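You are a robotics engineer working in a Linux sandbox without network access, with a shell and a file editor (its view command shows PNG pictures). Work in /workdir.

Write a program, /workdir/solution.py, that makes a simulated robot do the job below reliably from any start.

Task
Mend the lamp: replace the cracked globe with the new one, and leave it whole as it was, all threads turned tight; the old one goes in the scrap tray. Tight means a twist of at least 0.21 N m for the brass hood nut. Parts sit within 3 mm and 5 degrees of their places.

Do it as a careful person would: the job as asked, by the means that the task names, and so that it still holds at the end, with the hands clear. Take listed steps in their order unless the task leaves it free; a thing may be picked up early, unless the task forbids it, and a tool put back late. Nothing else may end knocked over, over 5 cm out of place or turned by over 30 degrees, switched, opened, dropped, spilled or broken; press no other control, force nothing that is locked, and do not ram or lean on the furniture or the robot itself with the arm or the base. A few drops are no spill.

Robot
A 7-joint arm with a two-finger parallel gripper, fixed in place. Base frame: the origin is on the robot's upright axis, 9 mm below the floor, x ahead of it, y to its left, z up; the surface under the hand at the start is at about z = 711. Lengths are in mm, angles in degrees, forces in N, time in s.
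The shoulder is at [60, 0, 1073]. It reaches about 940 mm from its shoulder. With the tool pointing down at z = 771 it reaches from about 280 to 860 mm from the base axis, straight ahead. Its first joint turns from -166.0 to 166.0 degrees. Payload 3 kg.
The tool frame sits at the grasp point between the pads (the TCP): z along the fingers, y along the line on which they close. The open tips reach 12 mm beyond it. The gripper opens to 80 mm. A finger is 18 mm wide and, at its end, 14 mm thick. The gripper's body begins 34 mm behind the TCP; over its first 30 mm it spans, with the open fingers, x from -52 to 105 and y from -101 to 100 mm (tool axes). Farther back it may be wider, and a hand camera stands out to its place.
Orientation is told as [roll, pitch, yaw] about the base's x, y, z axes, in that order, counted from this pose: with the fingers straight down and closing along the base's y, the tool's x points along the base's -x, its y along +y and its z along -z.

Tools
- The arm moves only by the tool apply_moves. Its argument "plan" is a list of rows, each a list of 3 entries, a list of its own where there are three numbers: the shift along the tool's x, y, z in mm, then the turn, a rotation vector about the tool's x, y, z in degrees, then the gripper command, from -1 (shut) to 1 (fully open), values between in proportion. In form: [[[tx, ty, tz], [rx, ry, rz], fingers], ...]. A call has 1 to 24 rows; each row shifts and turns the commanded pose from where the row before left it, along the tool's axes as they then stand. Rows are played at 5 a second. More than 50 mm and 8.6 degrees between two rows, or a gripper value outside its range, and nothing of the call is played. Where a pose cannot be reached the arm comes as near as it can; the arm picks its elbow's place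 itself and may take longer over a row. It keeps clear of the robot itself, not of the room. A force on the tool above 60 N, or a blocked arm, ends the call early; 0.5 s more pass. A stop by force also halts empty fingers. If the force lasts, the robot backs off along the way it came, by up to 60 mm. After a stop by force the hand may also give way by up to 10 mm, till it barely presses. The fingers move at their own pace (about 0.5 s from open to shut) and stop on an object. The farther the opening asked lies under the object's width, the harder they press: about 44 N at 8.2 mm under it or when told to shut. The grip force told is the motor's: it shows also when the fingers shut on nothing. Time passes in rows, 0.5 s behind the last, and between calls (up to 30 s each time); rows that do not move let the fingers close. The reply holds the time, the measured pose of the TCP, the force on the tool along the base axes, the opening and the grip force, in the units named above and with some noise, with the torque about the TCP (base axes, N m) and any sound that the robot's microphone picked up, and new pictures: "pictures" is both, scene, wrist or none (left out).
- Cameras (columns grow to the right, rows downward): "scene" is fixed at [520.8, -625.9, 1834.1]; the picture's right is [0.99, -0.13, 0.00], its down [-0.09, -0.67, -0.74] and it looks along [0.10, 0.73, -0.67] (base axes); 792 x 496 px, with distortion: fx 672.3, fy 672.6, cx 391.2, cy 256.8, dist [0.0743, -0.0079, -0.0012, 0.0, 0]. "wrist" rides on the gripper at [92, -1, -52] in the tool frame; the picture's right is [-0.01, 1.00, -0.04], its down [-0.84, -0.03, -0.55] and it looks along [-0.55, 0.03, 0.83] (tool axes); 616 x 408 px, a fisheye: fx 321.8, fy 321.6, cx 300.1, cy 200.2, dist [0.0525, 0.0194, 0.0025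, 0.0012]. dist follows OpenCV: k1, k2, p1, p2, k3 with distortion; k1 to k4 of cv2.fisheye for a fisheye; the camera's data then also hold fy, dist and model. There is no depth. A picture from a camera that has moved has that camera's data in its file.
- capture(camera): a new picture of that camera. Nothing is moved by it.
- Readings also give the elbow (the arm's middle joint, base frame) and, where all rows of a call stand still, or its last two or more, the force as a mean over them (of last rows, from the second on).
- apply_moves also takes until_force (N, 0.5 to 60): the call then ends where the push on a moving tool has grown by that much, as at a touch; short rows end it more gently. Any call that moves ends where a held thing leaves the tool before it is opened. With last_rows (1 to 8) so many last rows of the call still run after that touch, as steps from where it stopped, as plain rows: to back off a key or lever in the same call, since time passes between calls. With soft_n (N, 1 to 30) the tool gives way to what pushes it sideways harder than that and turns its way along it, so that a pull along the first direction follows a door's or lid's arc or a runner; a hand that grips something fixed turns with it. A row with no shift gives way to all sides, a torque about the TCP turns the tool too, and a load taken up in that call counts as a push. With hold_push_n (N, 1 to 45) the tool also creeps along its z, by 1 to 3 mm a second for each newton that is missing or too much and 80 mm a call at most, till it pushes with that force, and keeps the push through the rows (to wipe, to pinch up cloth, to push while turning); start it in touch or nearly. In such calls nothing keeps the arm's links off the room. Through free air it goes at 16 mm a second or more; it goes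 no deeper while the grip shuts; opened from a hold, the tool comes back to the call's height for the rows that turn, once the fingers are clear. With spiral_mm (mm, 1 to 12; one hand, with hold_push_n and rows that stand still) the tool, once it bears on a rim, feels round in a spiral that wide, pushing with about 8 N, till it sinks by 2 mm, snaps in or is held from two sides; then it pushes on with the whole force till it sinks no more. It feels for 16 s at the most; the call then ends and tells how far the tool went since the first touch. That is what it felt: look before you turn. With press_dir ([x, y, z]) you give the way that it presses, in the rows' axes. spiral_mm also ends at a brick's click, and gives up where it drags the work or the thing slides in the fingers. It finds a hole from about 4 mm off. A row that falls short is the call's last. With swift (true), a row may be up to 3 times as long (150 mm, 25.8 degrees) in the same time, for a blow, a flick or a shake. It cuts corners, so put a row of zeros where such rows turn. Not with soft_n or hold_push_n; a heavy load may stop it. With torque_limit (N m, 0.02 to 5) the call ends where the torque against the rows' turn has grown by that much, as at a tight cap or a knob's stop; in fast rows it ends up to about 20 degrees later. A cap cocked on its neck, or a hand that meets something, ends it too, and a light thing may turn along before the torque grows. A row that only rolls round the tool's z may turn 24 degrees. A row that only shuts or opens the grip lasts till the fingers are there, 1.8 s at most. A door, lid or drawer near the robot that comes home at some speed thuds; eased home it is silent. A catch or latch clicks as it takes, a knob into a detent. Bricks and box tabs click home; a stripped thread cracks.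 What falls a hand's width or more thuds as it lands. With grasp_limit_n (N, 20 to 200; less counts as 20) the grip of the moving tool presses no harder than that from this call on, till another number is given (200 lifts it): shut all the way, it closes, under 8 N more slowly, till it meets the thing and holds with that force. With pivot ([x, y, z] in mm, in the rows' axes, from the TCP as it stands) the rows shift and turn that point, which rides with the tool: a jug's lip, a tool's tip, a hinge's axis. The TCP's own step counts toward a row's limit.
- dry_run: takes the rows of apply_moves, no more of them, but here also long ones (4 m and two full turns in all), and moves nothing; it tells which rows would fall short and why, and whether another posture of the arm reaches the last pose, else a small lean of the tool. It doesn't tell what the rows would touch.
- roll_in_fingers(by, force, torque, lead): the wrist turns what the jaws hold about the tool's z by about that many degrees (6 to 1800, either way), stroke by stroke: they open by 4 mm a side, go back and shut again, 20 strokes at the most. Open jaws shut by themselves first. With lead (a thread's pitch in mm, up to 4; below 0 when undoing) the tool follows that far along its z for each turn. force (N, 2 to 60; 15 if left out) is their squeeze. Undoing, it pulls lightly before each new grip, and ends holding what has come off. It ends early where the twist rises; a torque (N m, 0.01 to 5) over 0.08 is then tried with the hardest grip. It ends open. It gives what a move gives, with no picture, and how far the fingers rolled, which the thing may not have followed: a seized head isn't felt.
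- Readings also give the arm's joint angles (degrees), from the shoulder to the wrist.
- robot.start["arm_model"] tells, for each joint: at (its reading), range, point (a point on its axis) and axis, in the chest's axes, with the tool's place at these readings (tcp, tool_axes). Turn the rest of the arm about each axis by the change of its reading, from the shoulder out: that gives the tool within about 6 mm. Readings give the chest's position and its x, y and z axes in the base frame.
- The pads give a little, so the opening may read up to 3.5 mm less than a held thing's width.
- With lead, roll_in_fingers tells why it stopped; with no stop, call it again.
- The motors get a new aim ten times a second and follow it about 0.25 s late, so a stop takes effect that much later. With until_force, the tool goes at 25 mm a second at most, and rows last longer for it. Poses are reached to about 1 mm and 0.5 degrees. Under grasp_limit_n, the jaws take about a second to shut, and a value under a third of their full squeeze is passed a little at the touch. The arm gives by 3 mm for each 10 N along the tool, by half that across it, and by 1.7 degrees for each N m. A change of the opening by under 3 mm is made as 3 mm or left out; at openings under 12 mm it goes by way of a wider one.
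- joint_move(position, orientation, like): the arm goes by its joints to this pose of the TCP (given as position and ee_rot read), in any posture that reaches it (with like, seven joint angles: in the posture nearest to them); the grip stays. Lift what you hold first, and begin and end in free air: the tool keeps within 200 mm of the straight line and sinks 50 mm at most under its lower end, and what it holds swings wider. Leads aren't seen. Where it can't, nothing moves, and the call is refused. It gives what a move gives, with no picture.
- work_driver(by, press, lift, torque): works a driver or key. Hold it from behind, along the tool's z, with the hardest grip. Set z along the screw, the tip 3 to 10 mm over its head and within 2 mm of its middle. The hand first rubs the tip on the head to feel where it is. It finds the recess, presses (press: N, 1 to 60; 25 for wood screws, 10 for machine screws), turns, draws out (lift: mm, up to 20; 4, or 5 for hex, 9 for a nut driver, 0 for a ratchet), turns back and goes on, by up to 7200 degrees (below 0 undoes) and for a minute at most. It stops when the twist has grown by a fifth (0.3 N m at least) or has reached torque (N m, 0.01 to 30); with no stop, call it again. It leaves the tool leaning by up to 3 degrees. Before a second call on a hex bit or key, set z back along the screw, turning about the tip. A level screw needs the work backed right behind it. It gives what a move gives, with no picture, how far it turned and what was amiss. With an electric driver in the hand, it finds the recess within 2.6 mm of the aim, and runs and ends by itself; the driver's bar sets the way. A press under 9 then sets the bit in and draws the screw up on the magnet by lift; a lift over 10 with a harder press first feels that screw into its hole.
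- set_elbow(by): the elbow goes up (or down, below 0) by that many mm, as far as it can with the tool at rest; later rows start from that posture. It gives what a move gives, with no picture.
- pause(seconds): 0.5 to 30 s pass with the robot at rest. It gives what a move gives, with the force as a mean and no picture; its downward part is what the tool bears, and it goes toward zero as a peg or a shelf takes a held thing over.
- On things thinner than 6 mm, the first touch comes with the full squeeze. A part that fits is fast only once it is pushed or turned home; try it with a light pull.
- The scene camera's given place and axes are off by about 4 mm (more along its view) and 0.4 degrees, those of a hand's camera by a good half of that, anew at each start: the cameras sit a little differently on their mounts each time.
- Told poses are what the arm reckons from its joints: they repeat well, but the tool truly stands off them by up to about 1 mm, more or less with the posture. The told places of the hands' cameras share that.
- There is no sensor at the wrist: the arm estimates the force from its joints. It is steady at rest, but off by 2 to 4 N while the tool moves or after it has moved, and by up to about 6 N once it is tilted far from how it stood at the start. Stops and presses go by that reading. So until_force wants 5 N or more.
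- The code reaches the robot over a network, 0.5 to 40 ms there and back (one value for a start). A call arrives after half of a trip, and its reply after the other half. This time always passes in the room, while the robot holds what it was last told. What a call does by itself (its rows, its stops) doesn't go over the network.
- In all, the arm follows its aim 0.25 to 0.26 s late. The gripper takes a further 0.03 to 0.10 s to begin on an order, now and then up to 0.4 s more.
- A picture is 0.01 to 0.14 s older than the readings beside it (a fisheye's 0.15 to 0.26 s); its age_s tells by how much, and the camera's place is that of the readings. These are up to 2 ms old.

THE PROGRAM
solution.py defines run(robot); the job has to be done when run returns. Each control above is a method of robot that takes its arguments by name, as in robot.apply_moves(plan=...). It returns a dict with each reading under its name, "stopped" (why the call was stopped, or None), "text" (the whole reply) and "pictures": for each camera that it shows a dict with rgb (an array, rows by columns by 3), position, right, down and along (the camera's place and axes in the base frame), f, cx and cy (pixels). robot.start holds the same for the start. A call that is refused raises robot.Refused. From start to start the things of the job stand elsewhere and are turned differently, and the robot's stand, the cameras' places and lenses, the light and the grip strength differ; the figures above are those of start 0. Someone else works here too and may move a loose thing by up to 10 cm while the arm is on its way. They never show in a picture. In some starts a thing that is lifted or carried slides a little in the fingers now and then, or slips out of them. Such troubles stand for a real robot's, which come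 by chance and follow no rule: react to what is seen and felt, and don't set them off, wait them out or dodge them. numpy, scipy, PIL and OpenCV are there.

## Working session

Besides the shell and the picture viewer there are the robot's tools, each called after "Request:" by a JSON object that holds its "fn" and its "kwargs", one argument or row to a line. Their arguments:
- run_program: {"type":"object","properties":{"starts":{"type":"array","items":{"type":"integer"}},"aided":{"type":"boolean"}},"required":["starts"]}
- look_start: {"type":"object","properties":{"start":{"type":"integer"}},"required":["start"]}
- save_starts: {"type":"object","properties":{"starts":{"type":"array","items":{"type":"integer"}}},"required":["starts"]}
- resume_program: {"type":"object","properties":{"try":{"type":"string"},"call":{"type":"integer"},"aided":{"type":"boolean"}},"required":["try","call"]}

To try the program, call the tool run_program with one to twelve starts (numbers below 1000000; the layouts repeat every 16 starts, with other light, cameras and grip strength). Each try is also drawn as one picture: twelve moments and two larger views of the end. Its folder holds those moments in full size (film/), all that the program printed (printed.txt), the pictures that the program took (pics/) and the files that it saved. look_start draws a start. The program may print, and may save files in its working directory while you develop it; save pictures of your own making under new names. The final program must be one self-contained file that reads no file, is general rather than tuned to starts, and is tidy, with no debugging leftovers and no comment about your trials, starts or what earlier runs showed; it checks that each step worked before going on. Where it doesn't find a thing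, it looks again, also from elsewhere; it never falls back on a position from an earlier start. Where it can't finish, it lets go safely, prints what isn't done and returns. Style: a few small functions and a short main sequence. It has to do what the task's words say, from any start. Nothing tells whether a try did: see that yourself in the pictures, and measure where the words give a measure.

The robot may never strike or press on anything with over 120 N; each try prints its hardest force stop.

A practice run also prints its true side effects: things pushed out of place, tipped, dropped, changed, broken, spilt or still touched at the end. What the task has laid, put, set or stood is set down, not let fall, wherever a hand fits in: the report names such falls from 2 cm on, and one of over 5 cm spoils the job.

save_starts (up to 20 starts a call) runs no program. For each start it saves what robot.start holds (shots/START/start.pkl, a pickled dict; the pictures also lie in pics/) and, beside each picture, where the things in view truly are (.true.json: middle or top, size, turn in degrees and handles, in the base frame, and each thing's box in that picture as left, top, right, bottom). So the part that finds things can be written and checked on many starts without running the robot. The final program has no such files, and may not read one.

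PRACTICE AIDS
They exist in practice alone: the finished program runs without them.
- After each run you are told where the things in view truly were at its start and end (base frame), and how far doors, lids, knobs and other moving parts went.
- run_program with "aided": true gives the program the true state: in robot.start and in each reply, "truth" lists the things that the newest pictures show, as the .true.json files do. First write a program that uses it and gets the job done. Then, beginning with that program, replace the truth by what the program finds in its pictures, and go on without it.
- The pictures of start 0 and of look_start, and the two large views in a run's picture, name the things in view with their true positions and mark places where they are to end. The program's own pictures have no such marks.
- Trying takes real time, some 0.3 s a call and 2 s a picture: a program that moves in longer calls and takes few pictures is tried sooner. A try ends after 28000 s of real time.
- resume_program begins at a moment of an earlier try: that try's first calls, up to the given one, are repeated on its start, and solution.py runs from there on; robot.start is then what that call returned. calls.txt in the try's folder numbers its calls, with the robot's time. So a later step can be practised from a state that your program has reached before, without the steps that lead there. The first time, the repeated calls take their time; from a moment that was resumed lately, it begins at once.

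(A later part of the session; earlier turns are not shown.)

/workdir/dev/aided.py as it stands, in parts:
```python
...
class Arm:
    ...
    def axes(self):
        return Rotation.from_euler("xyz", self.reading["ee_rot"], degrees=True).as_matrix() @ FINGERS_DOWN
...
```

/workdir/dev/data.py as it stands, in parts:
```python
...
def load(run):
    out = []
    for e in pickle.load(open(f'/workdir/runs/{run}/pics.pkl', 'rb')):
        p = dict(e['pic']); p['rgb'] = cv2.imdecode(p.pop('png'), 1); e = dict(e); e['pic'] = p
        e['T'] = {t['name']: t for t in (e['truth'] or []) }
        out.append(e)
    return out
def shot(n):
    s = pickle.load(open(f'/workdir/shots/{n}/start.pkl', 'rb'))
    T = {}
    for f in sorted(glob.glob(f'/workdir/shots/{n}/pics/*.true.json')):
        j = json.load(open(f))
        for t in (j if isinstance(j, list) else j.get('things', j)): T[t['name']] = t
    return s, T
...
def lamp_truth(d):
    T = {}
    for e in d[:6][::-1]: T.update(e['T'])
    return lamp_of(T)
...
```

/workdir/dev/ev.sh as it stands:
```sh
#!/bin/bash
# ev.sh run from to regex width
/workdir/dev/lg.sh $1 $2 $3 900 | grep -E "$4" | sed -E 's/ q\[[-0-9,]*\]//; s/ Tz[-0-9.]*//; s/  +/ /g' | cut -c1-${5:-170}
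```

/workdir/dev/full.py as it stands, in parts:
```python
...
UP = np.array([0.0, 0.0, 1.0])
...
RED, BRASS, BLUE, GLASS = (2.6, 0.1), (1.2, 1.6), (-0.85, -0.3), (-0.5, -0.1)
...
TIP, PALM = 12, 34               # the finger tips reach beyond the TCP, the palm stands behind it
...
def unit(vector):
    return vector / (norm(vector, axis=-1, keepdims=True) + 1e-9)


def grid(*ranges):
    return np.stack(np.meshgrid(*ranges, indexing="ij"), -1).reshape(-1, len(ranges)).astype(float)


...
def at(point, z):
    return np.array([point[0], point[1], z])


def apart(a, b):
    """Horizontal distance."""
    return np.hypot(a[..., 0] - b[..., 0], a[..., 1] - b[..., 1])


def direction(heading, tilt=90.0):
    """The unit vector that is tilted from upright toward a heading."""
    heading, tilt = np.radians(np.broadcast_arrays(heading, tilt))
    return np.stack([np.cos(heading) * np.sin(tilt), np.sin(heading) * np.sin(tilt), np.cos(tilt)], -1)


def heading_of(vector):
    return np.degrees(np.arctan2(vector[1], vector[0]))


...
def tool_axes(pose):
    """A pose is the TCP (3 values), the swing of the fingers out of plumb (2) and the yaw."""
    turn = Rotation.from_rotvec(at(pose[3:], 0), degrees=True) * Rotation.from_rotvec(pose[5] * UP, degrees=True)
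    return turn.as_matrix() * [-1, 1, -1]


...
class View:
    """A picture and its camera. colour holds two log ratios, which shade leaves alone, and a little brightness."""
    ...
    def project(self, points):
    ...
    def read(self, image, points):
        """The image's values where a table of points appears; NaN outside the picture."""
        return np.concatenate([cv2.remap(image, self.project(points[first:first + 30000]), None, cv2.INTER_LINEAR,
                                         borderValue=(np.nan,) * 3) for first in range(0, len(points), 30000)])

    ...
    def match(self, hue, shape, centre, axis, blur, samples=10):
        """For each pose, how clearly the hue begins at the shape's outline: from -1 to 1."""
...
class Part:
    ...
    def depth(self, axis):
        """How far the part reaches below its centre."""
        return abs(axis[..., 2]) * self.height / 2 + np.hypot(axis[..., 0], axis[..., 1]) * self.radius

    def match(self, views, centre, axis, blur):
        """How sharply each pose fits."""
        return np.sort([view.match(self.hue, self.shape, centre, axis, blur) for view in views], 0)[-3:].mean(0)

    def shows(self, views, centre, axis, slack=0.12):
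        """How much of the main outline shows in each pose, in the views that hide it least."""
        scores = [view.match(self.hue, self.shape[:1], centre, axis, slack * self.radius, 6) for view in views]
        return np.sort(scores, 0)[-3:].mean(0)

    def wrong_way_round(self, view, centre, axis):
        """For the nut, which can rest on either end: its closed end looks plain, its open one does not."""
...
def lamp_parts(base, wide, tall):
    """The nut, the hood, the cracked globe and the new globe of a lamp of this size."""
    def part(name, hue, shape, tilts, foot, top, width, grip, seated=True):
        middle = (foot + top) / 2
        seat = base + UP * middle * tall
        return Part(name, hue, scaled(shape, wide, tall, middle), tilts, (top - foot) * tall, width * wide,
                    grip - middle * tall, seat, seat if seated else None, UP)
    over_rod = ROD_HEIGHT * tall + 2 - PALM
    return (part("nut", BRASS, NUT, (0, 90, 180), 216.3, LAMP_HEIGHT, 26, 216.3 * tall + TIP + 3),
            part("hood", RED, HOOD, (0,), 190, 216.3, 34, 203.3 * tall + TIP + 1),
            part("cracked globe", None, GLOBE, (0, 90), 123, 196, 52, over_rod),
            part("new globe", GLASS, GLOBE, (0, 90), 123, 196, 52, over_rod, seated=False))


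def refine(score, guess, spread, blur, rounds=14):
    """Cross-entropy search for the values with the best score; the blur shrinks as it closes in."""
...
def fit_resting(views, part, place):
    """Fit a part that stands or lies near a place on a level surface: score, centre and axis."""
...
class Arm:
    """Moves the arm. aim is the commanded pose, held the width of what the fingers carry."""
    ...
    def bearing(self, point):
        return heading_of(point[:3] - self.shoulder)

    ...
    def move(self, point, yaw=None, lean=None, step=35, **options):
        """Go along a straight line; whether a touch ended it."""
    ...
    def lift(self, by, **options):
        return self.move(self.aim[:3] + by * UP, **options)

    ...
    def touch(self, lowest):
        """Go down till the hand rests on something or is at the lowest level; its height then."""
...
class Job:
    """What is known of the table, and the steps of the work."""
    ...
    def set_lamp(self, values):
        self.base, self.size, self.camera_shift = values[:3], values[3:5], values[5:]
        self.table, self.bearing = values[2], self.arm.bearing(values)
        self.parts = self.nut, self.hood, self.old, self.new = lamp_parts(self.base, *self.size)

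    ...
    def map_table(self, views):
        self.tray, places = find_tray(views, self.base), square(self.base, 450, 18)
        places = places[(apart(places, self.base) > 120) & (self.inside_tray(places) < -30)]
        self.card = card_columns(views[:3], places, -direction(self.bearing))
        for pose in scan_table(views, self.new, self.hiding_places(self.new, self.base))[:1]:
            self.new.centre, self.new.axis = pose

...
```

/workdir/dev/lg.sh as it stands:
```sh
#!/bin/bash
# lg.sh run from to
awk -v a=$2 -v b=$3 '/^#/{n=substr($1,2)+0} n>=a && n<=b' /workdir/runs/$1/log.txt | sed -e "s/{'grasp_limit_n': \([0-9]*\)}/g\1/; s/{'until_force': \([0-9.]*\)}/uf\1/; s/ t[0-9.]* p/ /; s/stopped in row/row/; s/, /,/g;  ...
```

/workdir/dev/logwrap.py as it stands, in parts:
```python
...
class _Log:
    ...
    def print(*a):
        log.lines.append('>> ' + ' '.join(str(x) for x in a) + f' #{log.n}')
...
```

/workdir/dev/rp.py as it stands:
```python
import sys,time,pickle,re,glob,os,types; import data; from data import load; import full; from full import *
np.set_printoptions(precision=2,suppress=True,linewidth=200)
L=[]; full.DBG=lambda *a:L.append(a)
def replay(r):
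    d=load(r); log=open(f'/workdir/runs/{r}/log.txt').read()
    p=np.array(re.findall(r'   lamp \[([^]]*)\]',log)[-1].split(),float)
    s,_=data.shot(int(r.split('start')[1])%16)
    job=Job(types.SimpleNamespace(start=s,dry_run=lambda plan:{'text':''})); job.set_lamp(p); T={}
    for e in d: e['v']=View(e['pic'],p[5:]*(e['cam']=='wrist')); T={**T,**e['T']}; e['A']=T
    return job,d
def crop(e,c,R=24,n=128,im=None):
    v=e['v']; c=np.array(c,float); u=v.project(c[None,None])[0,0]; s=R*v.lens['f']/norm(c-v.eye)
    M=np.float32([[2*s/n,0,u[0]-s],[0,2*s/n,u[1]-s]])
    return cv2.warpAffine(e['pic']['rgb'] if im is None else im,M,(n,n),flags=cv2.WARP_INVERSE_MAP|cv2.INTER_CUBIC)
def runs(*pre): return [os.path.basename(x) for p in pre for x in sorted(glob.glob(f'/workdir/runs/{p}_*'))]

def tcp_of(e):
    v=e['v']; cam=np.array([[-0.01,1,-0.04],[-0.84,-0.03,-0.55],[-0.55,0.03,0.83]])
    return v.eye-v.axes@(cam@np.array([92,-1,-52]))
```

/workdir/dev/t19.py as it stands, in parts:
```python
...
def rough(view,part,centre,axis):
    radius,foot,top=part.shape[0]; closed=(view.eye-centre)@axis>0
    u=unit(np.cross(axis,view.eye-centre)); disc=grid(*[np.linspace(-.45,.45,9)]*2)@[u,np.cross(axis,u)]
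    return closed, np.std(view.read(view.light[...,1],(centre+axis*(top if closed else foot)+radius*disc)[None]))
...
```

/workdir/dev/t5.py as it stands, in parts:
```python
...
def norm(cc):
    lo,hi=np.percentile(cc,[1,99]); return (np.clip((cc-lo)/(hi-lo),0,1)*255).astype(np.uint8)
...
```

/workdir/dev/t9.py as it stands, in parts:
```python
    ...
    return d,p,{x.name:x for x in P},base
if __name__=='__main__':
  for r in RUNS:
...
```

```bash
cd /workdir/dev && ./ev.sh 019_start115 268 289 'choose|fit new|close|pic' 150 | tail -12; ./ev.sh 019_start115 300 335 'sight.*pic' ; cat > t.py <<'EOF'
from rp import *
job,d=replay('019_start115'); p=job.new; ims=[]; ims2=[]
I=[i for i,e in enumerate(d) if 'sight' in e['where'] and 275<e['n']<335]
for i in I:
    e=d[i]; t=e['A']['new globe']; c=np.array(t['centre'],float); v=e['v']
    print(i,e['n'],t['centre'],'true pose: match',p.match([v],c,UP,0),np.array([v.match(h,p.shape[k:k+1],c,UP,s*p.radius,10)[0] for h in (p.hue,None) for k,s in ((0,0),(0,.12),(1,0),(1,.03))]))
    ims.append(crop(e,c,70,220)); ims2.append(crop(e,c,70,220,np.uint8(np.clip(norm(v.colour[...,:2]-GLASS,axis=-1)*200,0,255))))
data.grid(ims+ims2,len(I))
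EOF
python3 t.py
```

```text
 fit new globe [723.49 439.84 734.65] [ 0.21 -0.98 0. ] [0.01 0.12 0.03 0.06 0.12] [0.15]
 fit new globe [587.02 355.97 734.65] [ 0.6 -0.8 0. ] [ 0.09 0.13 0.12 -0.06 0.11] [-0.01]
 fit new globe [638.85 295.02 734.65] [ 0.69 -0.72 0. ] [0.09 0.12 0.1 0.1 0.08] [0.14]
 choose 21 [720.48 207.73 784.43] 110 0.0 1 25
#275 approach>sight>look pic28
 fit new globe [705. 233.42 734.65] [-0.69 0.72 0. ] [0.15 0.05 0.14 0.15 0.05] [0.18]
 close new globe 0.18
 choose 21 [720.48 207.73 784.43] 110 0.0 1 25
#281 approach>sight>look pic29
 fit new globe [717.26 209.73 745.81] [0. 0. 1.] [0.25 0.13 0.12 0.12 0.01] [0.66]
 close new globe 0.66
 choose 23 [717.26 209.73 784.43] 110 0.0 1 22
#318 approach>sight>look pic34
#325 approach>sight>look pic35
29 281 [716.0, 210.0, 745.0] true pose: match [0.12] [0.08 0.69 0.17 0.59 0.07 0.72 0.17 0.6 ]
34 318 [721.0, 210.0, 745.0] true pose: match [-0.01] [ 0.02  0.56 -0.05  0.01  0.02  0.58 -0.04  0.03]
35 325 [721.0, 210.0, 745.0] true pose: match [-0.11] [-0.11  0.35 -0.1  -0.29 -0.11  0.51 -0.1  -0.23]
```

View /workdir/pics/z.png

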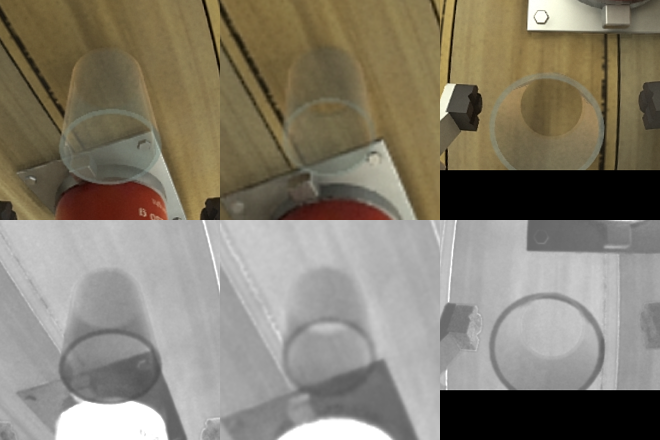

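```bash
cd /workdir/dev && cat >> rp.py <<'EOF'
def mapped(r):
    job,d=replay(r); far=[e['v'] for e in d if 'survey' in e['where']][:4]; job.map_table(far); return job,d
def plan_view(job,T,extra=(),S=0.45,N=400):
    im=np.full((N,N,3),255,np.uint8); px=lambda p:(int(N/2-(p[1]-job.base[1])*S),int(N/2-(p[0]-job.base[0])*S))
    for x,y,r,top in job.card: g=int(np.clip(230-(top-job.table)*.7,0,255)); cv2.circle(im,px((x,y)),int(r*S),(g,g,g),-1)
    cv2.circle(im,px(job.base),int(64*S*job.size[0]),(200,0,0),1)
    if job.tray is not None: cv2.polylines(im,[np.array([px(p) for p in job.tray])],True,(0,0,255))
    if 'leaflet' in T:
        t=T['leaflet']; b=cv2.boxPoints((tuple(t['centre'][:2]),tuple(t['size'][:2]),t['yaw'])); cv2.polylines(im,[np.array([px(p) for p in b])],True,(0,160,0))
    for p in extra: cv2.circle(im,px(p),int(25*S),(255,0,255),1)
    cv2.circle(im,px(job.arm.shoulder),int(800*S),(0,0,0),1)
    return im
EOF
cat > t.py <<'EOF'
from rp import *
job,d=mapped('019_start127'); T=d[-1]['A']; print(T['leaflet'])
e=[e for e in d if 'survey' in e['where'] and e['n']>300][0]
a=plan_view(job,T,[T['new globe']['centre']]); 
data.grid([a,e['pic']['rgb'][:400]],2)
EOF
python3 t.py; ./ev.sh 019_start106 216 300 '>>|choose|fit cr|close|\|cracked|   tray|stops' 170 | awk '!s[$0]++' | head -50
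```

```text
{'name': 'leaflet', 'centre': [1004.0, 409.0, 803.0], 'size': [414.0, 180.0, 262.0], 'yaw': -50.0, 'tilt': 0, 'foot_top_z': [672.0, 934.0]}
#218 scrap>look_into_tray>travel [446.1,658.4,973.4] [0.3,-0.3,50.1] F[-0.3,-0.8,0.5] w19.6/0.0 |cracked globe ([418,686,702],162,90) |scrap tray top ([319,724,684],12,No
>> Trying the cracked globe again: it slipped out of the fingers. #218
#219 <lambda>>discard>grip g200 [446.1,658.3,973.4] [0.3,-0.3,50.1] F[-0.6,-0.8,0.4] w65.0/0.0 
 fit cracked globe [418.61 684.15 703.64] [0.3 0.95 0. ] [0.18 0.29 0.29 0.28 0.28] [0.88]
 fit cracked globe [305.81 682.13 703.64] [-0.98 -0.19 0. ] [0.14 0.25 0.25 0.32 0.32] [0.62]
 fit cracked globe [563. 564.88 703.64] [-0.86 0.51 0. ] [0.12 0.12 0.18 0.22 0.11] [0.35]
 fit cracked globe [496.69 611.27 703.64] [-0.72 0.69 0. ] [0.07 0.15 0.23 0.23 0.2 ] [0.38]
 fit cracked globe [531.18 634.21 703.64] [0.97 0.25 0. ] [0.13 0.22 0.29 0.22 0.26] [0.59]
 choose nothing of 0
 fit cracked globe [418.28 684.71 703.64] [0.29 0.96 0. ] [0.19 0.35 0.35 0.33 0.33] [0.89]
 fit cracked globe [304.63 687.72 703.64] [-0.88 -0.48 0. ] [0.1 0.2 0.2 0.31 0.31] [0.46]
 fit cracked globe [534.72 636.48 703.64] [0.9 0.43 0. ] [0.12 0.3 0.14 0.24 0.26] [0.61]
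 fit cracked globe [578.37 513.84 714.03] [ 0. -0. 1.] [0.25 0.12 0.11 0.17 0.17] [0.87]
 fit cracked globe [400.84 525.49 703.64] [-0.59 0.81 0. ] [0.23 0.33 0.32 0.34 0.09] [0.45]
 fit cracked globe [419.76 685.48 703.64] [-0.3 -0.95 0. ] [0.16 0.26 0.26 0.26 0.26] [0.87]
 fit cracked globe [304.85 685.68 703.64] [-0.96 -0.29 0. ] [0.18 0.25 0.34 0.34 0.34] [0.56]
 fit cracked globe [470.97 655.97 703.64] [ 0.12 -0.99 0. ] [0.18 0.17 0.19 0.1 0.21] [0.17]
 fit cracked globe [563.05 562.71 703.64] [-0.81 0.59 0. ] [0.17 0.16 0.19 0.18 0.13] [0.43]
 fit cracked globe [569.1 381.34 703.64] [0.66 0.75 0. ] [-0.02 0.04 0.09 0.04 0.04] [-0.]
 fit cracked globe [419.14 685.13 703.64] [0.3 0.95 0. ] [0.16 0.35 0.35 0.31 0.31] [0.84]
 fit cracked globe [301.32 693.59 703.64] [-0.75 -0.66 0. ] [0.12 0.19 0.3 0.3 0.3 ] [0.49]
 fit cracked globe [525.2 637.1 703.64] [0.17 0.98 0. ] [0.16 0.18 0.38 0.28 0.28] [0.67]
 fit cracked globe [563.34 578.43 703.64] [-0.98 -0.18 0. ] [0.13 0.17 0.26 0.26 0.17] [0.37]
 fit cracked globe [566.61 668.59 703.64] [0.99 0.15 0. ] [0.15 0.3 0.3 0.24 0.24] [0.43]
```

View /workdir/pics/z.png

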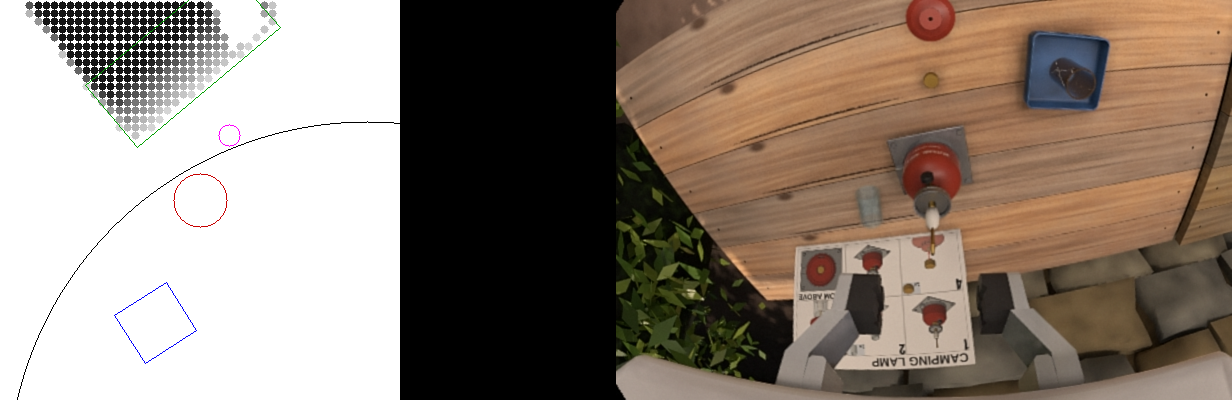

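```bash
cd /workdir/dev && grep -n "measure_lamp>touch" ../runs/019_start100/log.txt | tail -2 | cut -c1-140; cat > probe.py <<'EOF'

def run(robot):
    arm = Arm(robot); p0 = arm.position; table = p0[2] - TIP; b = arm.bearing(p0)
    spot = at(arm.shoulder, 0) + 500 * direction(b - 22); yaw = b - 22 + 90
    arm.lift(250); out = []
    arm.move(at(spot, table + 260), yaw)
    for lean in (-40, -50, -55, -60, -65, -70):
        arm.move(at(arm.aim, table + 70)); arm.move(at(spot, table + 70), yaw, lean)
        out.append((lean, round(float(arm.touch(table + 5) - table), 1)))
    spot = at(arm.shoulder, 0) + 450 * direction(b)
    arm.lift(200); arm.move(at(spot, table + 220), b + 90, 0)
    for lean in (20, 30, 40, 50):
        arm.move(at(arm.aim, table + 90)); arm.move(at(spot, table + 90), b + 90, lean)
        out.append((lean, round(float(arm.touch(table + 5) - table), 1)))
    print(out)
    arm.lift(100)
EOF
cat full.py probe.py > ../solution.py
cat > t.py <<'EOF'
from rp import *
ims=[]
for r in runs('019'):
    job,d=replay(r)
    for e in d:
        v=e['v']
        if e['cam']!='wrist' or v.eye[2]>job.table+170: continue
        u=v.project(np.array([[job.base+UP*5,job.base+UP*125]]))[0]
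        if (u[:,0]>90).all() and (u[:,0]<530).all() and (u[:,1]<400).all(): print(r,e['n'],v.eye-job.base)
job,d=replay('019_start127')
for e in [e for e in d if e['cam']=='scene'][-1:]+[e for e in d if 'look_into' in e['where']][:1]+[e for e in d if 'sight' in e['where']][:2]:
    im=e['pic']['rgb'].copy(); v=e['v']; c=job.base+UP*70; n=300; R=120
    big=crop(e,c,R,n); u=v.project(c[None,None])[0,0]; s=R*v.lens['f']/norm(c-v.eye)
    for rad,z in ((64,100),(36,123)):
        P=job.base+direction(np.arange(0,360,10.))*rad*job.size[0]+UP*z*job.size[1]
        for q in (v.project(P[None])[0]-u+s)*n/(2*s): cv2.circle(big,(int(q[0]),int(q[1])),1,(0,255,0),-1)
    ims.append(big)
data.grid(ims,4)
EOF
python3 t.py
```

```text
50:#39 measure_lamp>touch>lift  t51.9 p[500.0, 324.0, 767.5] [0.1, 0.0, 36.3] F[-0.6, -0.1, 8.2] Tz0.08 w13.0/0.1  q[53, 33, -15, 125, 21, 2
51:#40 measure_lamp>touch  t52.6 p[500.0, 324.0, 767.5] [0.1, 0.0, 36.2] F[1.6, 1.2, 1.7] Tz0.09 w13.1/0.2  q[53, 33, -15, 125, 21, 24, -14]
```

View /workdir/pics/z.png

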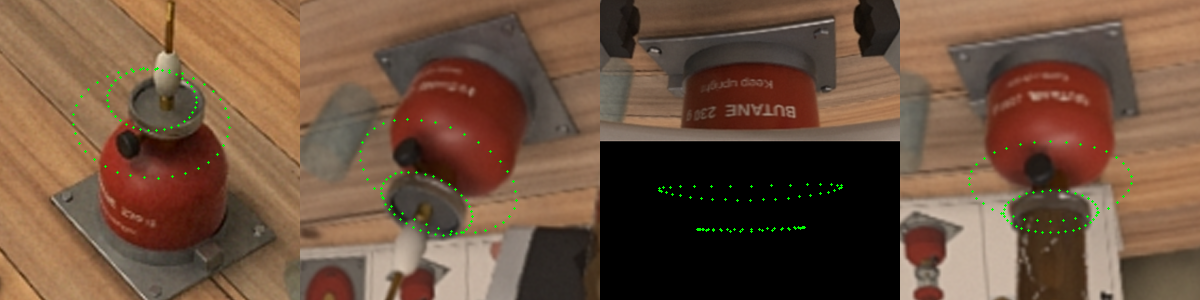

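Request:
{"fn": "resume_program", "kwargs": {
  "try": "019_start100",
  "call": 40
}}

```text
start 100: the program ran to its end; ended at 149 s after 61 calls; force stops 0; side effects: none; picture: runs/020_start100/film.png
truly, at the start (base frame, mm): new globe middle [755.0, 222.0, 793.0], turned 77.0 degrees; lamp hood middle [629.0, 418.0, 968.0], turned -50.0 degrees; brass hood nut middle [629.0, 418.0, 991.0], turned -50.0 degrees; cracked globe middle [629.0, 418.0, 923.0], turned -50.0 degrees; scrap tray top [434.0, 611.0, 759.0], turned -42.0 degrees
truly, at the end (base frame, mm): new globe middle [755.0, 222.0, 793.0], turned 77.0 degrees; lamp hood middle [629.0, 418.0, 968.0], turned -50.0 degrees; brass hood nut middle [629.0, 418.0, 991.0], turned -50.0 degrees; cracked globe middle [629.0, 418.0, 923.0], turned -50.0 degrees; scrap tray top [434.0, 611.0, 759.0], turned -42.0 degrees; scrap tray middle [434.0, 611.0, 773.0], turned -42.0 degrees
[(-40, 14.7), (-50, 14.4), (-55, 15.9), (-60, 21.5), (-65, 27.0), (-70, 32.8), (20, 14.5), (30, 14.9), (40, 20.6), (50, 39.1)]
```

```bash
cd /workdir/dev && n=$(grep -m1 "stops so far" ../runs/019_start106/log.txt | cut -d' ' -f1 | tr -d '#'); ./lg.sh 019_start106 $((n-4)) $((n+1)) 210; echo; ./ev.sh 019_start111 215 290 '>>|choose|close|\|scrap|   tray' 200 | head -20; echo; ./ev.sh 019_start110 142 228 '>>|choose|close' 120 | head; echo;  ./ev.sh 019_start111 1060 1291 '>>|choose|close' 120 | tail -14; python3 - <<'EOF'
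from rp import *
P=[]
for n in list(range(16))+list(range(100,140)):
    s,_=data.shot(n); P.append((np.array(s['pictures']['wrist']['position'])-s['position'])@tool_axes(Arm(types.SimpleNamespace(start=s)).aim))
print(np.min(P,0),np.max(P,0),P[16])
EOF
```

```text
#401 seat>lower_onto_lamp>travel  [537.8,636.9,941.1] [0.1,0.0,53.3] F[-0.6,0.1,0.8] Tz0.1 w27.4/62.3  |hood ([537,635,923],-51,1) q[48,60,10,43,-8,76,2]
#402 seat>lower_onto_lamp>touch uf6 [538.6,636.7,880.9] [0.1,-0.1,53.2] F[-1.3,0.0,0.7] Tz0.18 w27.4/63.1 ['row 24: touch'] |hood ([538,635,862],-51,1) q[48,63,9,46,-9,70,2]
#403 lower_onto_lamp>touch>lift  [538.7,636.8,880.9] [0.1,-0.1,53.2] F[-1.3,0.1,5.0] Tz0.22 w27.4/62.7  q[48,63,9,46,-9,70,2]
#404 seat>lower_onto_lamp>touch  [538.3,636.5,880.9] [0.1,-0.1,53.3] F[-0.9,-0.2,0.5] Tz0.21 w27.4/62.8  q[48,63,9,47,-9,70,2]
#405 seat>lower_onto_lamp>feel_for_hole {'hold_push_n': 8,'spiral_mm': 4} [539.4,637.4,880.4] [0.0,2.0,53.0] F[-3.8,-4.7,0.0] Tz0.06 w27.4/62.2 ['out of reach,approached as far as the arm can: row 3 (row 3: the
#406 seat>lower_onto_lamp>touch uf6 [538.2,636.8,880.9] [-0.1,1.0,53.0] F[-0.7,-0.7,2.0] Tz0.0 w27.4/63.0 ['stops so far: 1,the hardest at 61 N','row 3: touch'] |new globe ([538,636,823],-147,0) |hood ([538,635

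 choose nothing of 0
 choose nothing of 0
 choose nothing of 0
 choose 319 [415.42 418.69 696.36] 23 -30.0 1 2
 close cracked globe 0.47
 choose nothing of 0
 choose nothing of 0
 choose nothing of 0
 choose nothing of 0
 choose nothing of 0
 choose 724 [385.75 478.34 696.36] 394 -15.0 1 1
 close cracked globe 0.97
 choose nothing of 0
 choose 746 [387.54 477.8 696.36] 65 -20.0 1 1

>> Trying the nut again: it slipped out of the fingers. #142
#143 <lambda>>grip g200 [349.9,-481.3,1098.1] [-0.1,-0.1,2.9] F[-1.6,-3.2,-1.1] w45.2/0.0 
 choose nothing of 0
 choose nothing of 0
 choose nothing of 0
 choose nothing of 0
 choose nothing of 0
 choose nothing of 0
 choose nothing of 0
 choose nothing of 0

>> Trying the nut again: the fingers met something on their way down. #1250
#1251 <lambda>>grip g200 [388.8,441.1,735.2] [0.1,-0.2,41.0] F[0.6,1.6,1.6] w43.7/0.2 
 choose nothing of 0
 choose nothing of 0
 choose 176 [420.27 484.17 690.3 ] 82 0.0 1 16
 close nut 0.63
 choose 255 [426.49 490.46 690.3 ] 124 0.0 1 4
 close nut 0.47
 choose 175 [423.15 485.98 690.3 ] 45 0.0 1 16
#1287 <lambda>>take>travel [424.5,486.7,961.7] [0.1,-0.1,44.4] F[-0.1,0.6,-1.3] w79.8/0.1 
#1288 <lambda>>take>travel [424.1,486.7,741.1] [0.1,0.0,44.5] F[0.9,0.5,0.9] w79.8/0.1 
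#1289 <lambda>>take>grip g200 [424.0,486.8,741.0] [0.1,0.0,44.5] F[0.8,0.4,1.1] w43.7/0.1 
#1290 <lambda>>take uf12 [424.6,486.5,691.8] [0.1,-0.1,44.5] F[0.2,-0.2,0.0] w43.7/0.1 |cracked globe ([398,454,700],147
>> Trying the nut again: the fingers missed it. #1291
[ 82.78  -4.91 -54.1 ] [ 96.11   6.31 -47.3 ] [ 88.4    0.31 -50.1 ]
```

```bash
cd /workdir/dev && ./lg.sh 019_start106 405 405 900 | cut -c150-700;  ./ev.sh 019_start106 390 420 'high|feel |grasp|take uf' 200; echo; ./ev.sh 019_start111 190 400 '>>|   tray|take uf|set_down>touch uf|let_go>grip' 250 | head -12;  ./ev.sh 019_start110 143 228 'close|choose [0-9]|take uf' 160
```

```text
 of reach,approached as far as the arm can: row 3 (row 3: the arm is stretched; short by 0.0 mm and 0.0 degrees)','the tool went since the first touch: [1.1,0.6,-0.5]','stops so far: 1,the hardest at 61 N','row 3: the force on the tool passed its limit at 61 N (the readings are from after the stop)'] |new globe ([539,636,823],-147,0) |hood ([539,635,862],-52,0) q[49,69,9,35,-9,77,2]
#397 <lambda>>take uf12 [402.8,549.4,707.0] [0.1,-0.1,60.0] F[-0.8,0.1,0.0] w49.0/0.1 
#398 take>grasp>grip g200 [402.7,549.3,706.9] [0.1,-0.2,59.9] F[-0.9,0.3,-0.2] w27.4/62.7 |hood ([402,548,692],-42,0)
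 high hood 4.18
 feel hood 0.42

#192 park>set_down>touch uf6 [461.7,239.2,712.5] [0.1,0.0,30.7] F[0.7,-2.2,0.5] w30.7/37.7 |hood ([461,238,699],-47,0)
#193 park>set_down>touch uf6 [461.8,239.6,699.1] [0.1,0.0,30.7] F[1.2,-1.1,0.1] w30.7/38.2 ['row 7: touch'] |hood ([461,239,686],-46,0)
#196 set_down>let_go>grip g200 [461.1,239.6,699.1] [0.1,0.0,30.7] F[0.8,-1.5,0.1] w51.5/0.0 |hood ([460,240,685],-46,0)
#205 <lambda>>discard>take uf12 [685.2,371.7,872.9] [0.1,0.0,30.8] F[2.0,-1.3,2.1] w68.6/0.2 
>> Trying the cracked globe again: it slipped out of the fingers. #211
#212 <lambda>>discard>grip g200 [499.4,416.1,1007.2] [0.2,-0.1,29.1] F[1.3,-0.9,-0.9] w68.1/0.1 
>> Trying the cracked globe again: there is no room for the hand. #295
#296 <lambda>>discard>grip g200 [386.1,479.4,746.3] [0.0,20.1,65.4] F[1.9,-2.9,-1.0] w67.9/0.1 
#336 <lambda>>discard>take uf12 [386.1,481.2,718.6] [0.6,-25.0,64.9] F[0.4,-1.4,4.8] w67.6/0.1 ['row 9: touch'] |cracked globe ([385,476,700],134,90) |scrap tray top ([412,468,676],-57,None) |scrap tray ([412,468,688],-57,0)
>> Trying the cracked globe again: the fingers met something on their way down. #336
#337 <lambda>>discard>grip g200 [385.8,481.0,718.7] [0.6,-25.2,64.9] F[0.3,0.0,3.2] w67.6/0.1 |cracked globe ([384,476,700],134,90) |scrap tray top ([411,468,676],-57,None) |scrap tray ([411,468,688],-57,0)
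#382 <lambda>>discard>take uf12 [448.4,443.6,695.7] [-0.1,15.2,35.9] F[0.8,-3.1,0.2] w68.6/0.1 |cracked globe ([380,483,700],136,90)
 choose 394 [ 651.09 -232.47 816.9 ] -110 -45.0 1 1
 close nut 0.09
 choose 394 [ 651.09 -232.47 816.9 ] -110 -45.0 1 1
 close nut 0.33
 choose 730 [ 655.81 -236.16 816.9 ] 405 -15.0 1 1
#227 <lambda>>take uf12 [656.5,-233.6,849.1] [0.3,15.1,44.8] F[1.2,-4.3,1.5] w46.0/0.0 ['row 7: touch'] |scrap tray top ([596,-282,803],-103,None) |scrap tray (
```

```bash
cd /workdir/dev && cat ../runs/01[479]*/log.txt | grep -E "^   high" | awk '{k=$2; v=$NF; a[k]=a[k]" "sprintf("%.1f",v)} END{for(k in a) print k,a[k]}'; cat > bench.py <<'EOF'
from rp import *
TN={'nut':'brass hood nut','hood':'lamp hood','new globe':'new globe','cracked globe':'cracked globe'}
def cases(r):
    job,d=replay(r); log=open(f'/workdir/runs/{r}/log.txt').read(); out=[]; seen=set()
    for i,name in re.findall(r'(?:sight|approach)>look pic(\d+).*\n(?:   rough.*\n)*   fit ([a-z ]+) \[',log):
        i=int(i); e=d[i]; t=e['T'].get(TN[name]); tcp=tcp_of(e); p=[p for p in job.parts if p.name==name][0]
        if not t: continue
        c=np.array(t['centre'],float); low=tcp[2]<job.table+200
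        if apart(c,tcp)>(40 if low else 110) or not 0<c[2]-job.table<50: continue
        key=(name,low,tuple(c//8),round(heading_of(e['v'].axes[:,0])/25),'park' in e['where'])
        if key in seen: continue
        seen.add(key)
        views=[e['v']]
        if low and 'approach' in e['where'] and apart(np.array(d[i-1]['A'][TN[name]]['centre']),c)<2: views=[d[i-1]['v']]+views
        out.append(dict(r=r,i=i,part=p,views=views,c=c,tilt=t.get('tilt') or 0,low=low,table=job.table,e=e))
    return out
def fits_of(k,seed=0):
    part,views=k['part'],k['views']; place=at(k['c']+np.random.default_rng(k['i']+seed).normal(0,3.5,3),k['table'])
    def pose(trials):
        axis = direction(trials[..., 2], trials[..., 3])
        return np.stack([trials[..., 0], trials[..., 1], place[2] + part.depth(axis)], -1), axis
    out=[]
    for floor in (0,0.02,0.04):
        F=[]
        for tilt in part.tilts:
            for heading in ((0, 90, 180, 270) if tilt == 90 else (0,)):
                x,s=refine(lambda trials, blur: part.match(views, *pose(trials), blur+floor*part.radius), [*place[:2], heading, tilt],[8, 8, 30, 0], 0.25 * part.radius)
                c,a=pose(x); F.append((s,part.shows(views,c,a)[0],part.wrong_way_round(views[-1],c,a),tilt,apart(c,k['c']),part.shows(views[-1:],c,a)[0]))
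        out.append(np.array(F,float))
    return dict(r=k['r'],i=k['i'],name=part.name,low=k['low'],tilt=k['tilt'],F=out)
def one(r): return [fits_of(k) for k in cases(r)]
if __name__=='__main__':
    from multiprocessing import Pool
    with Pool(2) as P: R=sum(P.map(one,runs(*sys.argv[1:]),1),[])
    pickle.dump(R,open('bench.pkl','wb'))
EOF
OMP_NUM_THREADS=1 timeout 560 python3 bench.py 014 017 019; cat > bench2.py <<'EOF'
import pickle,numpy as np
R=pickle.load(open('bench.pkl','rb'))
for name in ('new globe','nut','hood','cracked globe'):
  for low in (False,True):
    K=[k for k in R if k['name']==name and k['low']==low]; line=f'{name[:3]} {"low " if low else "high"} {len(K)}:'
    for fi in range(3):
        for w in (0,.3,1):
            bad=0; err=[]
            for k in K:
                F=k['F'][fi]; b=F[np.argmax(F[:,0]+w*F[:,1]-.15*F[:,2])]
                ok=abs(b[3]-k['tilt'])<30 and b[4]<8; bad+=not ok
                if ok: err.append(b[4])
            line+=f' {bad}/{np.percentile(err or [0],90):.1f}'
        line+=' |'
    print(line)
EOF
python3 bench2.py
```

```text
nut  0.4 -0.3 1.4 -0.2 2.7 -0.9 0.5 0.0 -0.3 0.3 0.8 1.2 -0.2 1.4
new  2.1 1.2 0.3 1.4 1.4 0.7 0.7 0.1 1.6 0.9 0.7 0.6 0.7 1.4 1.2 7.7 0.1
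hood  0.9 0.6 0.3 3.2 0.5 0.1 5.8 1.0 0.9 -1.2 0.6 -1.1 0.9 0.1 4.2 -0.2 0.8
new high 39: 5/2.9 3/3.0 5/3.0 | 3/3.1 3/3.1 5/3.1 | 5/3.1 6/3.1 7/3.1 |
new low  35: 2/2.2 2/2.2 2/2.2 | 2/2.3 2/2.3 2/2.3 | 2/2.5 2/2.5 2/2.6 |
nut high 28: 1/2.5 1/2.5 1/2.5 | 1/2.6 1/2.6 0/2.6 | 0/2.7 0/2.7 0/2.7 |
nut low  37: 1/1.7 1/1.7 1/1.7 | 1/1.7 1/1.7 1/1.7 | 1/1.7 1/1.7 1/1.7 |
hoo high 22: 0/3.4 0/3.4 0/3.4 | 0/5.1 0/5.1 0/5.1 | 0/5.5 0/5.5 0/5.5 |
hoo low  32: 0/1.9 0/1.9 0/1.9 | 0/2.2 0/2.2 0/2.2 | 0/3.2 0/3.2 0/3.2 |
cra high 8: 0/4.9 0/4.9 0/4.9 | 0/5.0 0/5.0 0/5.0 | 0/5.1 0/5.1 0/5.1 |
cra low  3: 0/6.1 0/6.1 0/6.1 | 0/5.3 0/5.3 0/5.3 | 0/5.5 0/5.5 0/5.5 |
```

```bash
cd /workdir/dev && cat > t.py <<'EOF'
from bench import *
R=pickle.load(open('bench.pkl','rb')); ims=[]
for k in R:
    F=k['F'][0]; b=F[np.argmax(F[:,0]+.3*F[:,1]-.15*F[:,2])]
    if not(abs(b[3]-k['tilt'])<30 and b[4]<8):
        print(k['r'],k['i'],k['name'],k['low'],k['tilt'],'chosen',b,'upright',F[0])
        q=[q for q in cases(k['r']) if q['i']==k['i']][0]; ims.append(crop(q['e'],q['c'],3*q['part'].radius,180))
data.grid(ims,6)
print([ (k['name'][:3],round(float(k['F'][0][np.argmax(k['F'][0][:,0]+.3*k['F'][0][:,1])][5]),2)) for k in R if k['F'][0][np.argmax(k['F'][0][:,0]+.3*k['F'][0][:,1])][5]<.45])
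EOF
python3 t.py; grep -B3 -A12 "high new globe 7" ../runs/019*/log.txt | cut -d- -f2- | sed -E 's/ q\[.*//; s/ t[0-9.]* p/ /' | cut -c1-190 | grep -E "high|touch \{|feel |let_go>grip"
```

```text
017_start115 14 new globe False 0 chosen [ 0.18  0.23  0.   90.   30.    0.23] upright [ 0.12  0.17  0.    0.   41.75  0.17]
019_start101 30 new globe False 180 chosen [0.13 0.43 0.   0.   0.71 0.43] upright [0.13 0.43 0.   0.   0.71 0.43]
019_start101 31 new globe True 180 chosen [0.13 0.39 0.   0.   0.21 0.38] upright [0.13 0.39 0.   0.   0.21 0.38]
019_start106 14 nut False 0 chosen [ 0.58  0.91  0.   90.    2.25  0.91] upright [0.58 0.91 0.   0.   0.85 0.91]
019_start106 51 nut True 0 chosen [  0.56   0.91   0.   180.     2.94   0.93] upright [0.56 0.92 1.   0.   0.55 0.93]
019_start108 36 new globe False 180 chosen [0.28 0.73 0.   0.   2.58 0.73] upright [0.28 0.73 0.   0.   2.58 0.73]
019_start108 37 new globe True 180 chosen [0.24 0.68 0.   0.   1.43 0.61] upright [0.24 0.68 0.   0.   1.43 0.61]
[('new', 0.39), ('new', 0.42), ('new', 0.23), ('new', 0.43), ('new', 0.38), ('new', 0.12)]
#371 seat>lower_onto_lamp>touch {'until_force': 6} [709.5, -20.7, 1001.4] [0.0, 0.0, -0.5] F[2.5, 1.9, 3.2] Tz0.14 w51.3/35.1 ['stopped in row 3: touch'] |new globe ([711, -20, 952], 11, 178
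../runs/019_start108/log.txt:   high new globe 7.67
#374 seat>let_go>grip {'grasp_limit_n': 200} [708.4, -20.5, 1001.5] [-0.1, -0.1, -0.6] F[0.1, 1.6, 2.5] Tz0.15 w73.3/0.0 
#378 seat>feel>touch {'until_force': 6} [711.2, -20.0, 1051.5] [0.0, 0.1, -1.9] F[-0.2, 1.6, 1.0] Tz0.16 w40.3/0.1 ['stopped in row 12: touch']
#380 seat>feel>touch {'until_force': 6} [711.3, -19.9, 1003.5] [0.0, 0.1, -1.9] F[-0.9, 3.0, 1.8] Tz0.2 w40.3/0.2 ['stopped in row 17: touch'] |new globe ([713, -20, 952], 10, 180)
   feel new globe 0.08
```

View /workdir/pics/z.png

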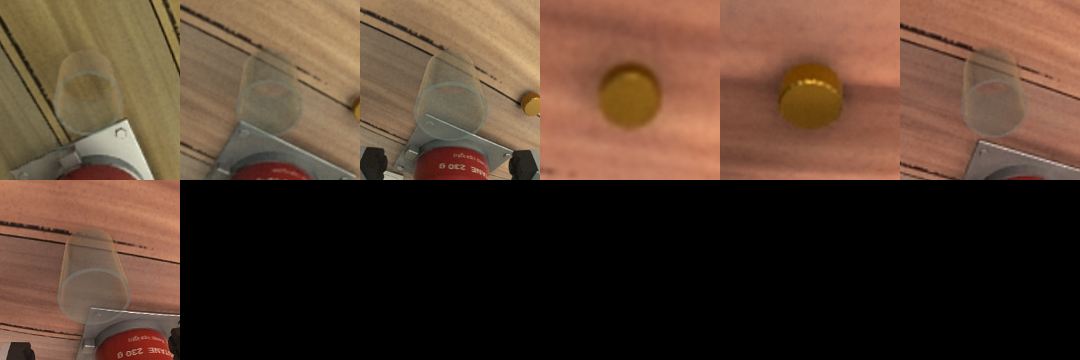

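```bash
cd /workdir/dev && cat > t.py <<'EOF'
from bench import *
def one(r):
    out=[]
    try: job,d=replay(r)
    except Exception:
        d=load(r); base,w,t=data.lamp_truth(d); job=Job(types.SimpleNamespace(start=data.shot(0)[0])); job.set_lamp(np.array([*base,w,t,0,0,0]))
        for e in d: e['v']=View(e['pic'])
    p=job.nut; seen=set()
    for i,e in enumerate(d):
        t=e['T'].get('brass hood nut')
        if not t or e['cam']!='wrist': continue
        c=np.array(t['centre'],float); v=e['v']
        if norm(c-v.eye)>210 or not 0<c[2]-job.table<20: continue
        u=v.project(c[None,None])[0,0]
        if not (100<u[0]<520 and 40<u[1]<330): continue
        _,cc,ax=fit_resting([v],p,at(c,job.table))
        if abs(ax[2])>.5: ax=UP*(1 if t['tilt']<90 else -1)
        radius, foot, top = p.shape[0]
        closed, across = (v.eye - cc) @ ax > 0, unit(np.cross(ax, v.eye - cc))
        patch = grid(*[np.linspace(-0.4, 0.4, 9) * radius] * 2) @ [across, np.cross(ax, across)]
        l = v.read(v.light[..., 1], (cc + ax * (top if closed else foot) + patch)[None])[0]
        im=crop(e,c,20,110); cv2.putText(im,f"{100*l.std():.0f} {50*(l+l[::-1]).std():.1f} t{t['tilt']}",(1,10),0,.38,(255,255,255))
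        out.append((l.std(),im))
    return out
from multiprocessing import Pool
rs=[r for r in runs('007','008','009','010','011','014','017','019') if os.path.exists(f'../runs/{r}/pics.pkl')]
def safe(r):
    try: return one(r)
    except Exception as x: return []
with Pool(2) as P: R=sum(P.map(safe,rs,1),[])
R.sort(key=lambda x:-x[0]); print(len(R)); data.grid([x[1] for x in R[:30]],10)
EOF
OMP_NUM_THREADS=1 timeout 560 python3 t.py
```

```text
78
```

View /workdir/pics/z.png

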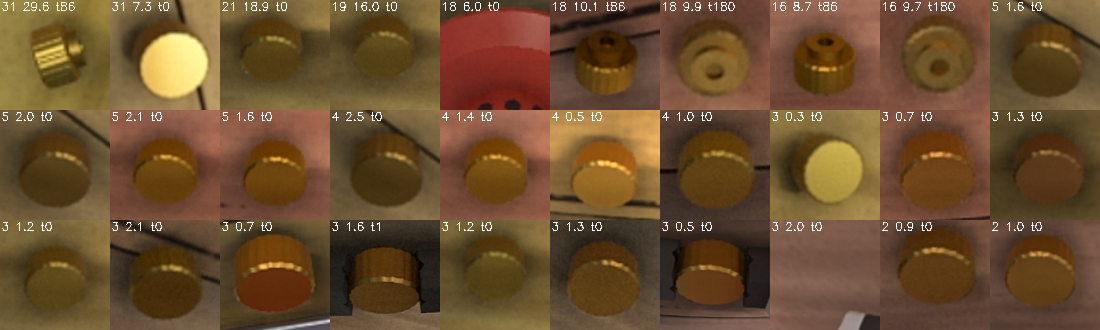

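```bash
cd /workdir/dev && python3 - <<'EOF'
s=open('t.py').read()
s=s.replace("if abs(ax[2])>.5: ax=UP*(1 if t['tilt']<90 else -1)","""if abs(t['tilt']-90)>30:
            p.tilts=(0,) if t['tilt']<90 else (180,); _,cc,ax=fit_resting([v],p,at(c,job.table)); p.tilts=(0,90,180)
        if _<.4: continue""").replace("norm(c-v.eye)>210","norm(c-v.eye)>400")
s=s.replace("out.append((l.std(),im))","out.append((t['tilt'],norm(c-v.eye)<210,closed,100*l.std(),100*(np.median(l)-np.percentile(l,10))))")
s=s[:s.index("R.sort")]+'''
R=np.array(R,float); np.set_printoptions(precision=0)
for near in (1,0):
    A=R[(R[:,1]==near)&(R[:,0]<30)]; print('upright',near,len(A),np.sort(A[:,3])[-6:],np.sort(A[:,4])[-6:])
print(R[R[:,0]>30].T)
'''
open('t.py','w').write(s)
EOF
OMP_NUM_THREADS=1 timeout 560 python3 t.py
```

```text
upright 1 66 [4. 5. 5. 5. 5. 6.] [5. 5. 5. 6. 6. 8.]
upright 0 81 [ 3.  3.  3.  5. 39. 44.] [  4.   4.   5.   7.  19. 114.]
[[ 86.  86. 180. 180. 180.  86.  86.  86. 180. 180. 180. 180.  85.  85.  85.  85.  85.  85.  86.  86.  86.  86.]
 [  0.   0.   1.   1.   0.   1.   1.   0.   0.   0.   0.   0.   0.   1.   0.   1.   0.   1.   0.   1.   0.   1.]
 [  0.   0.   0.   0.   0.   0.   1.   0.   0.   0.   0.   0.   1.   1.   1.   1.   1.   1.   0.   0.   0.   0.]
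 [ 17.   7.  16.  18.  15.  31.   2.  28.   9.   9.  10.   7.   3.   1.   2.   1.   3.   1.  17.  18.  16.  24.]
 [ 30.   3.  37.  35.  30.  24.   4.  31.  15.  18.  19.  14.   1.   1.   2.   2.   3.   2.  24.  17.  18.  20.]]
```

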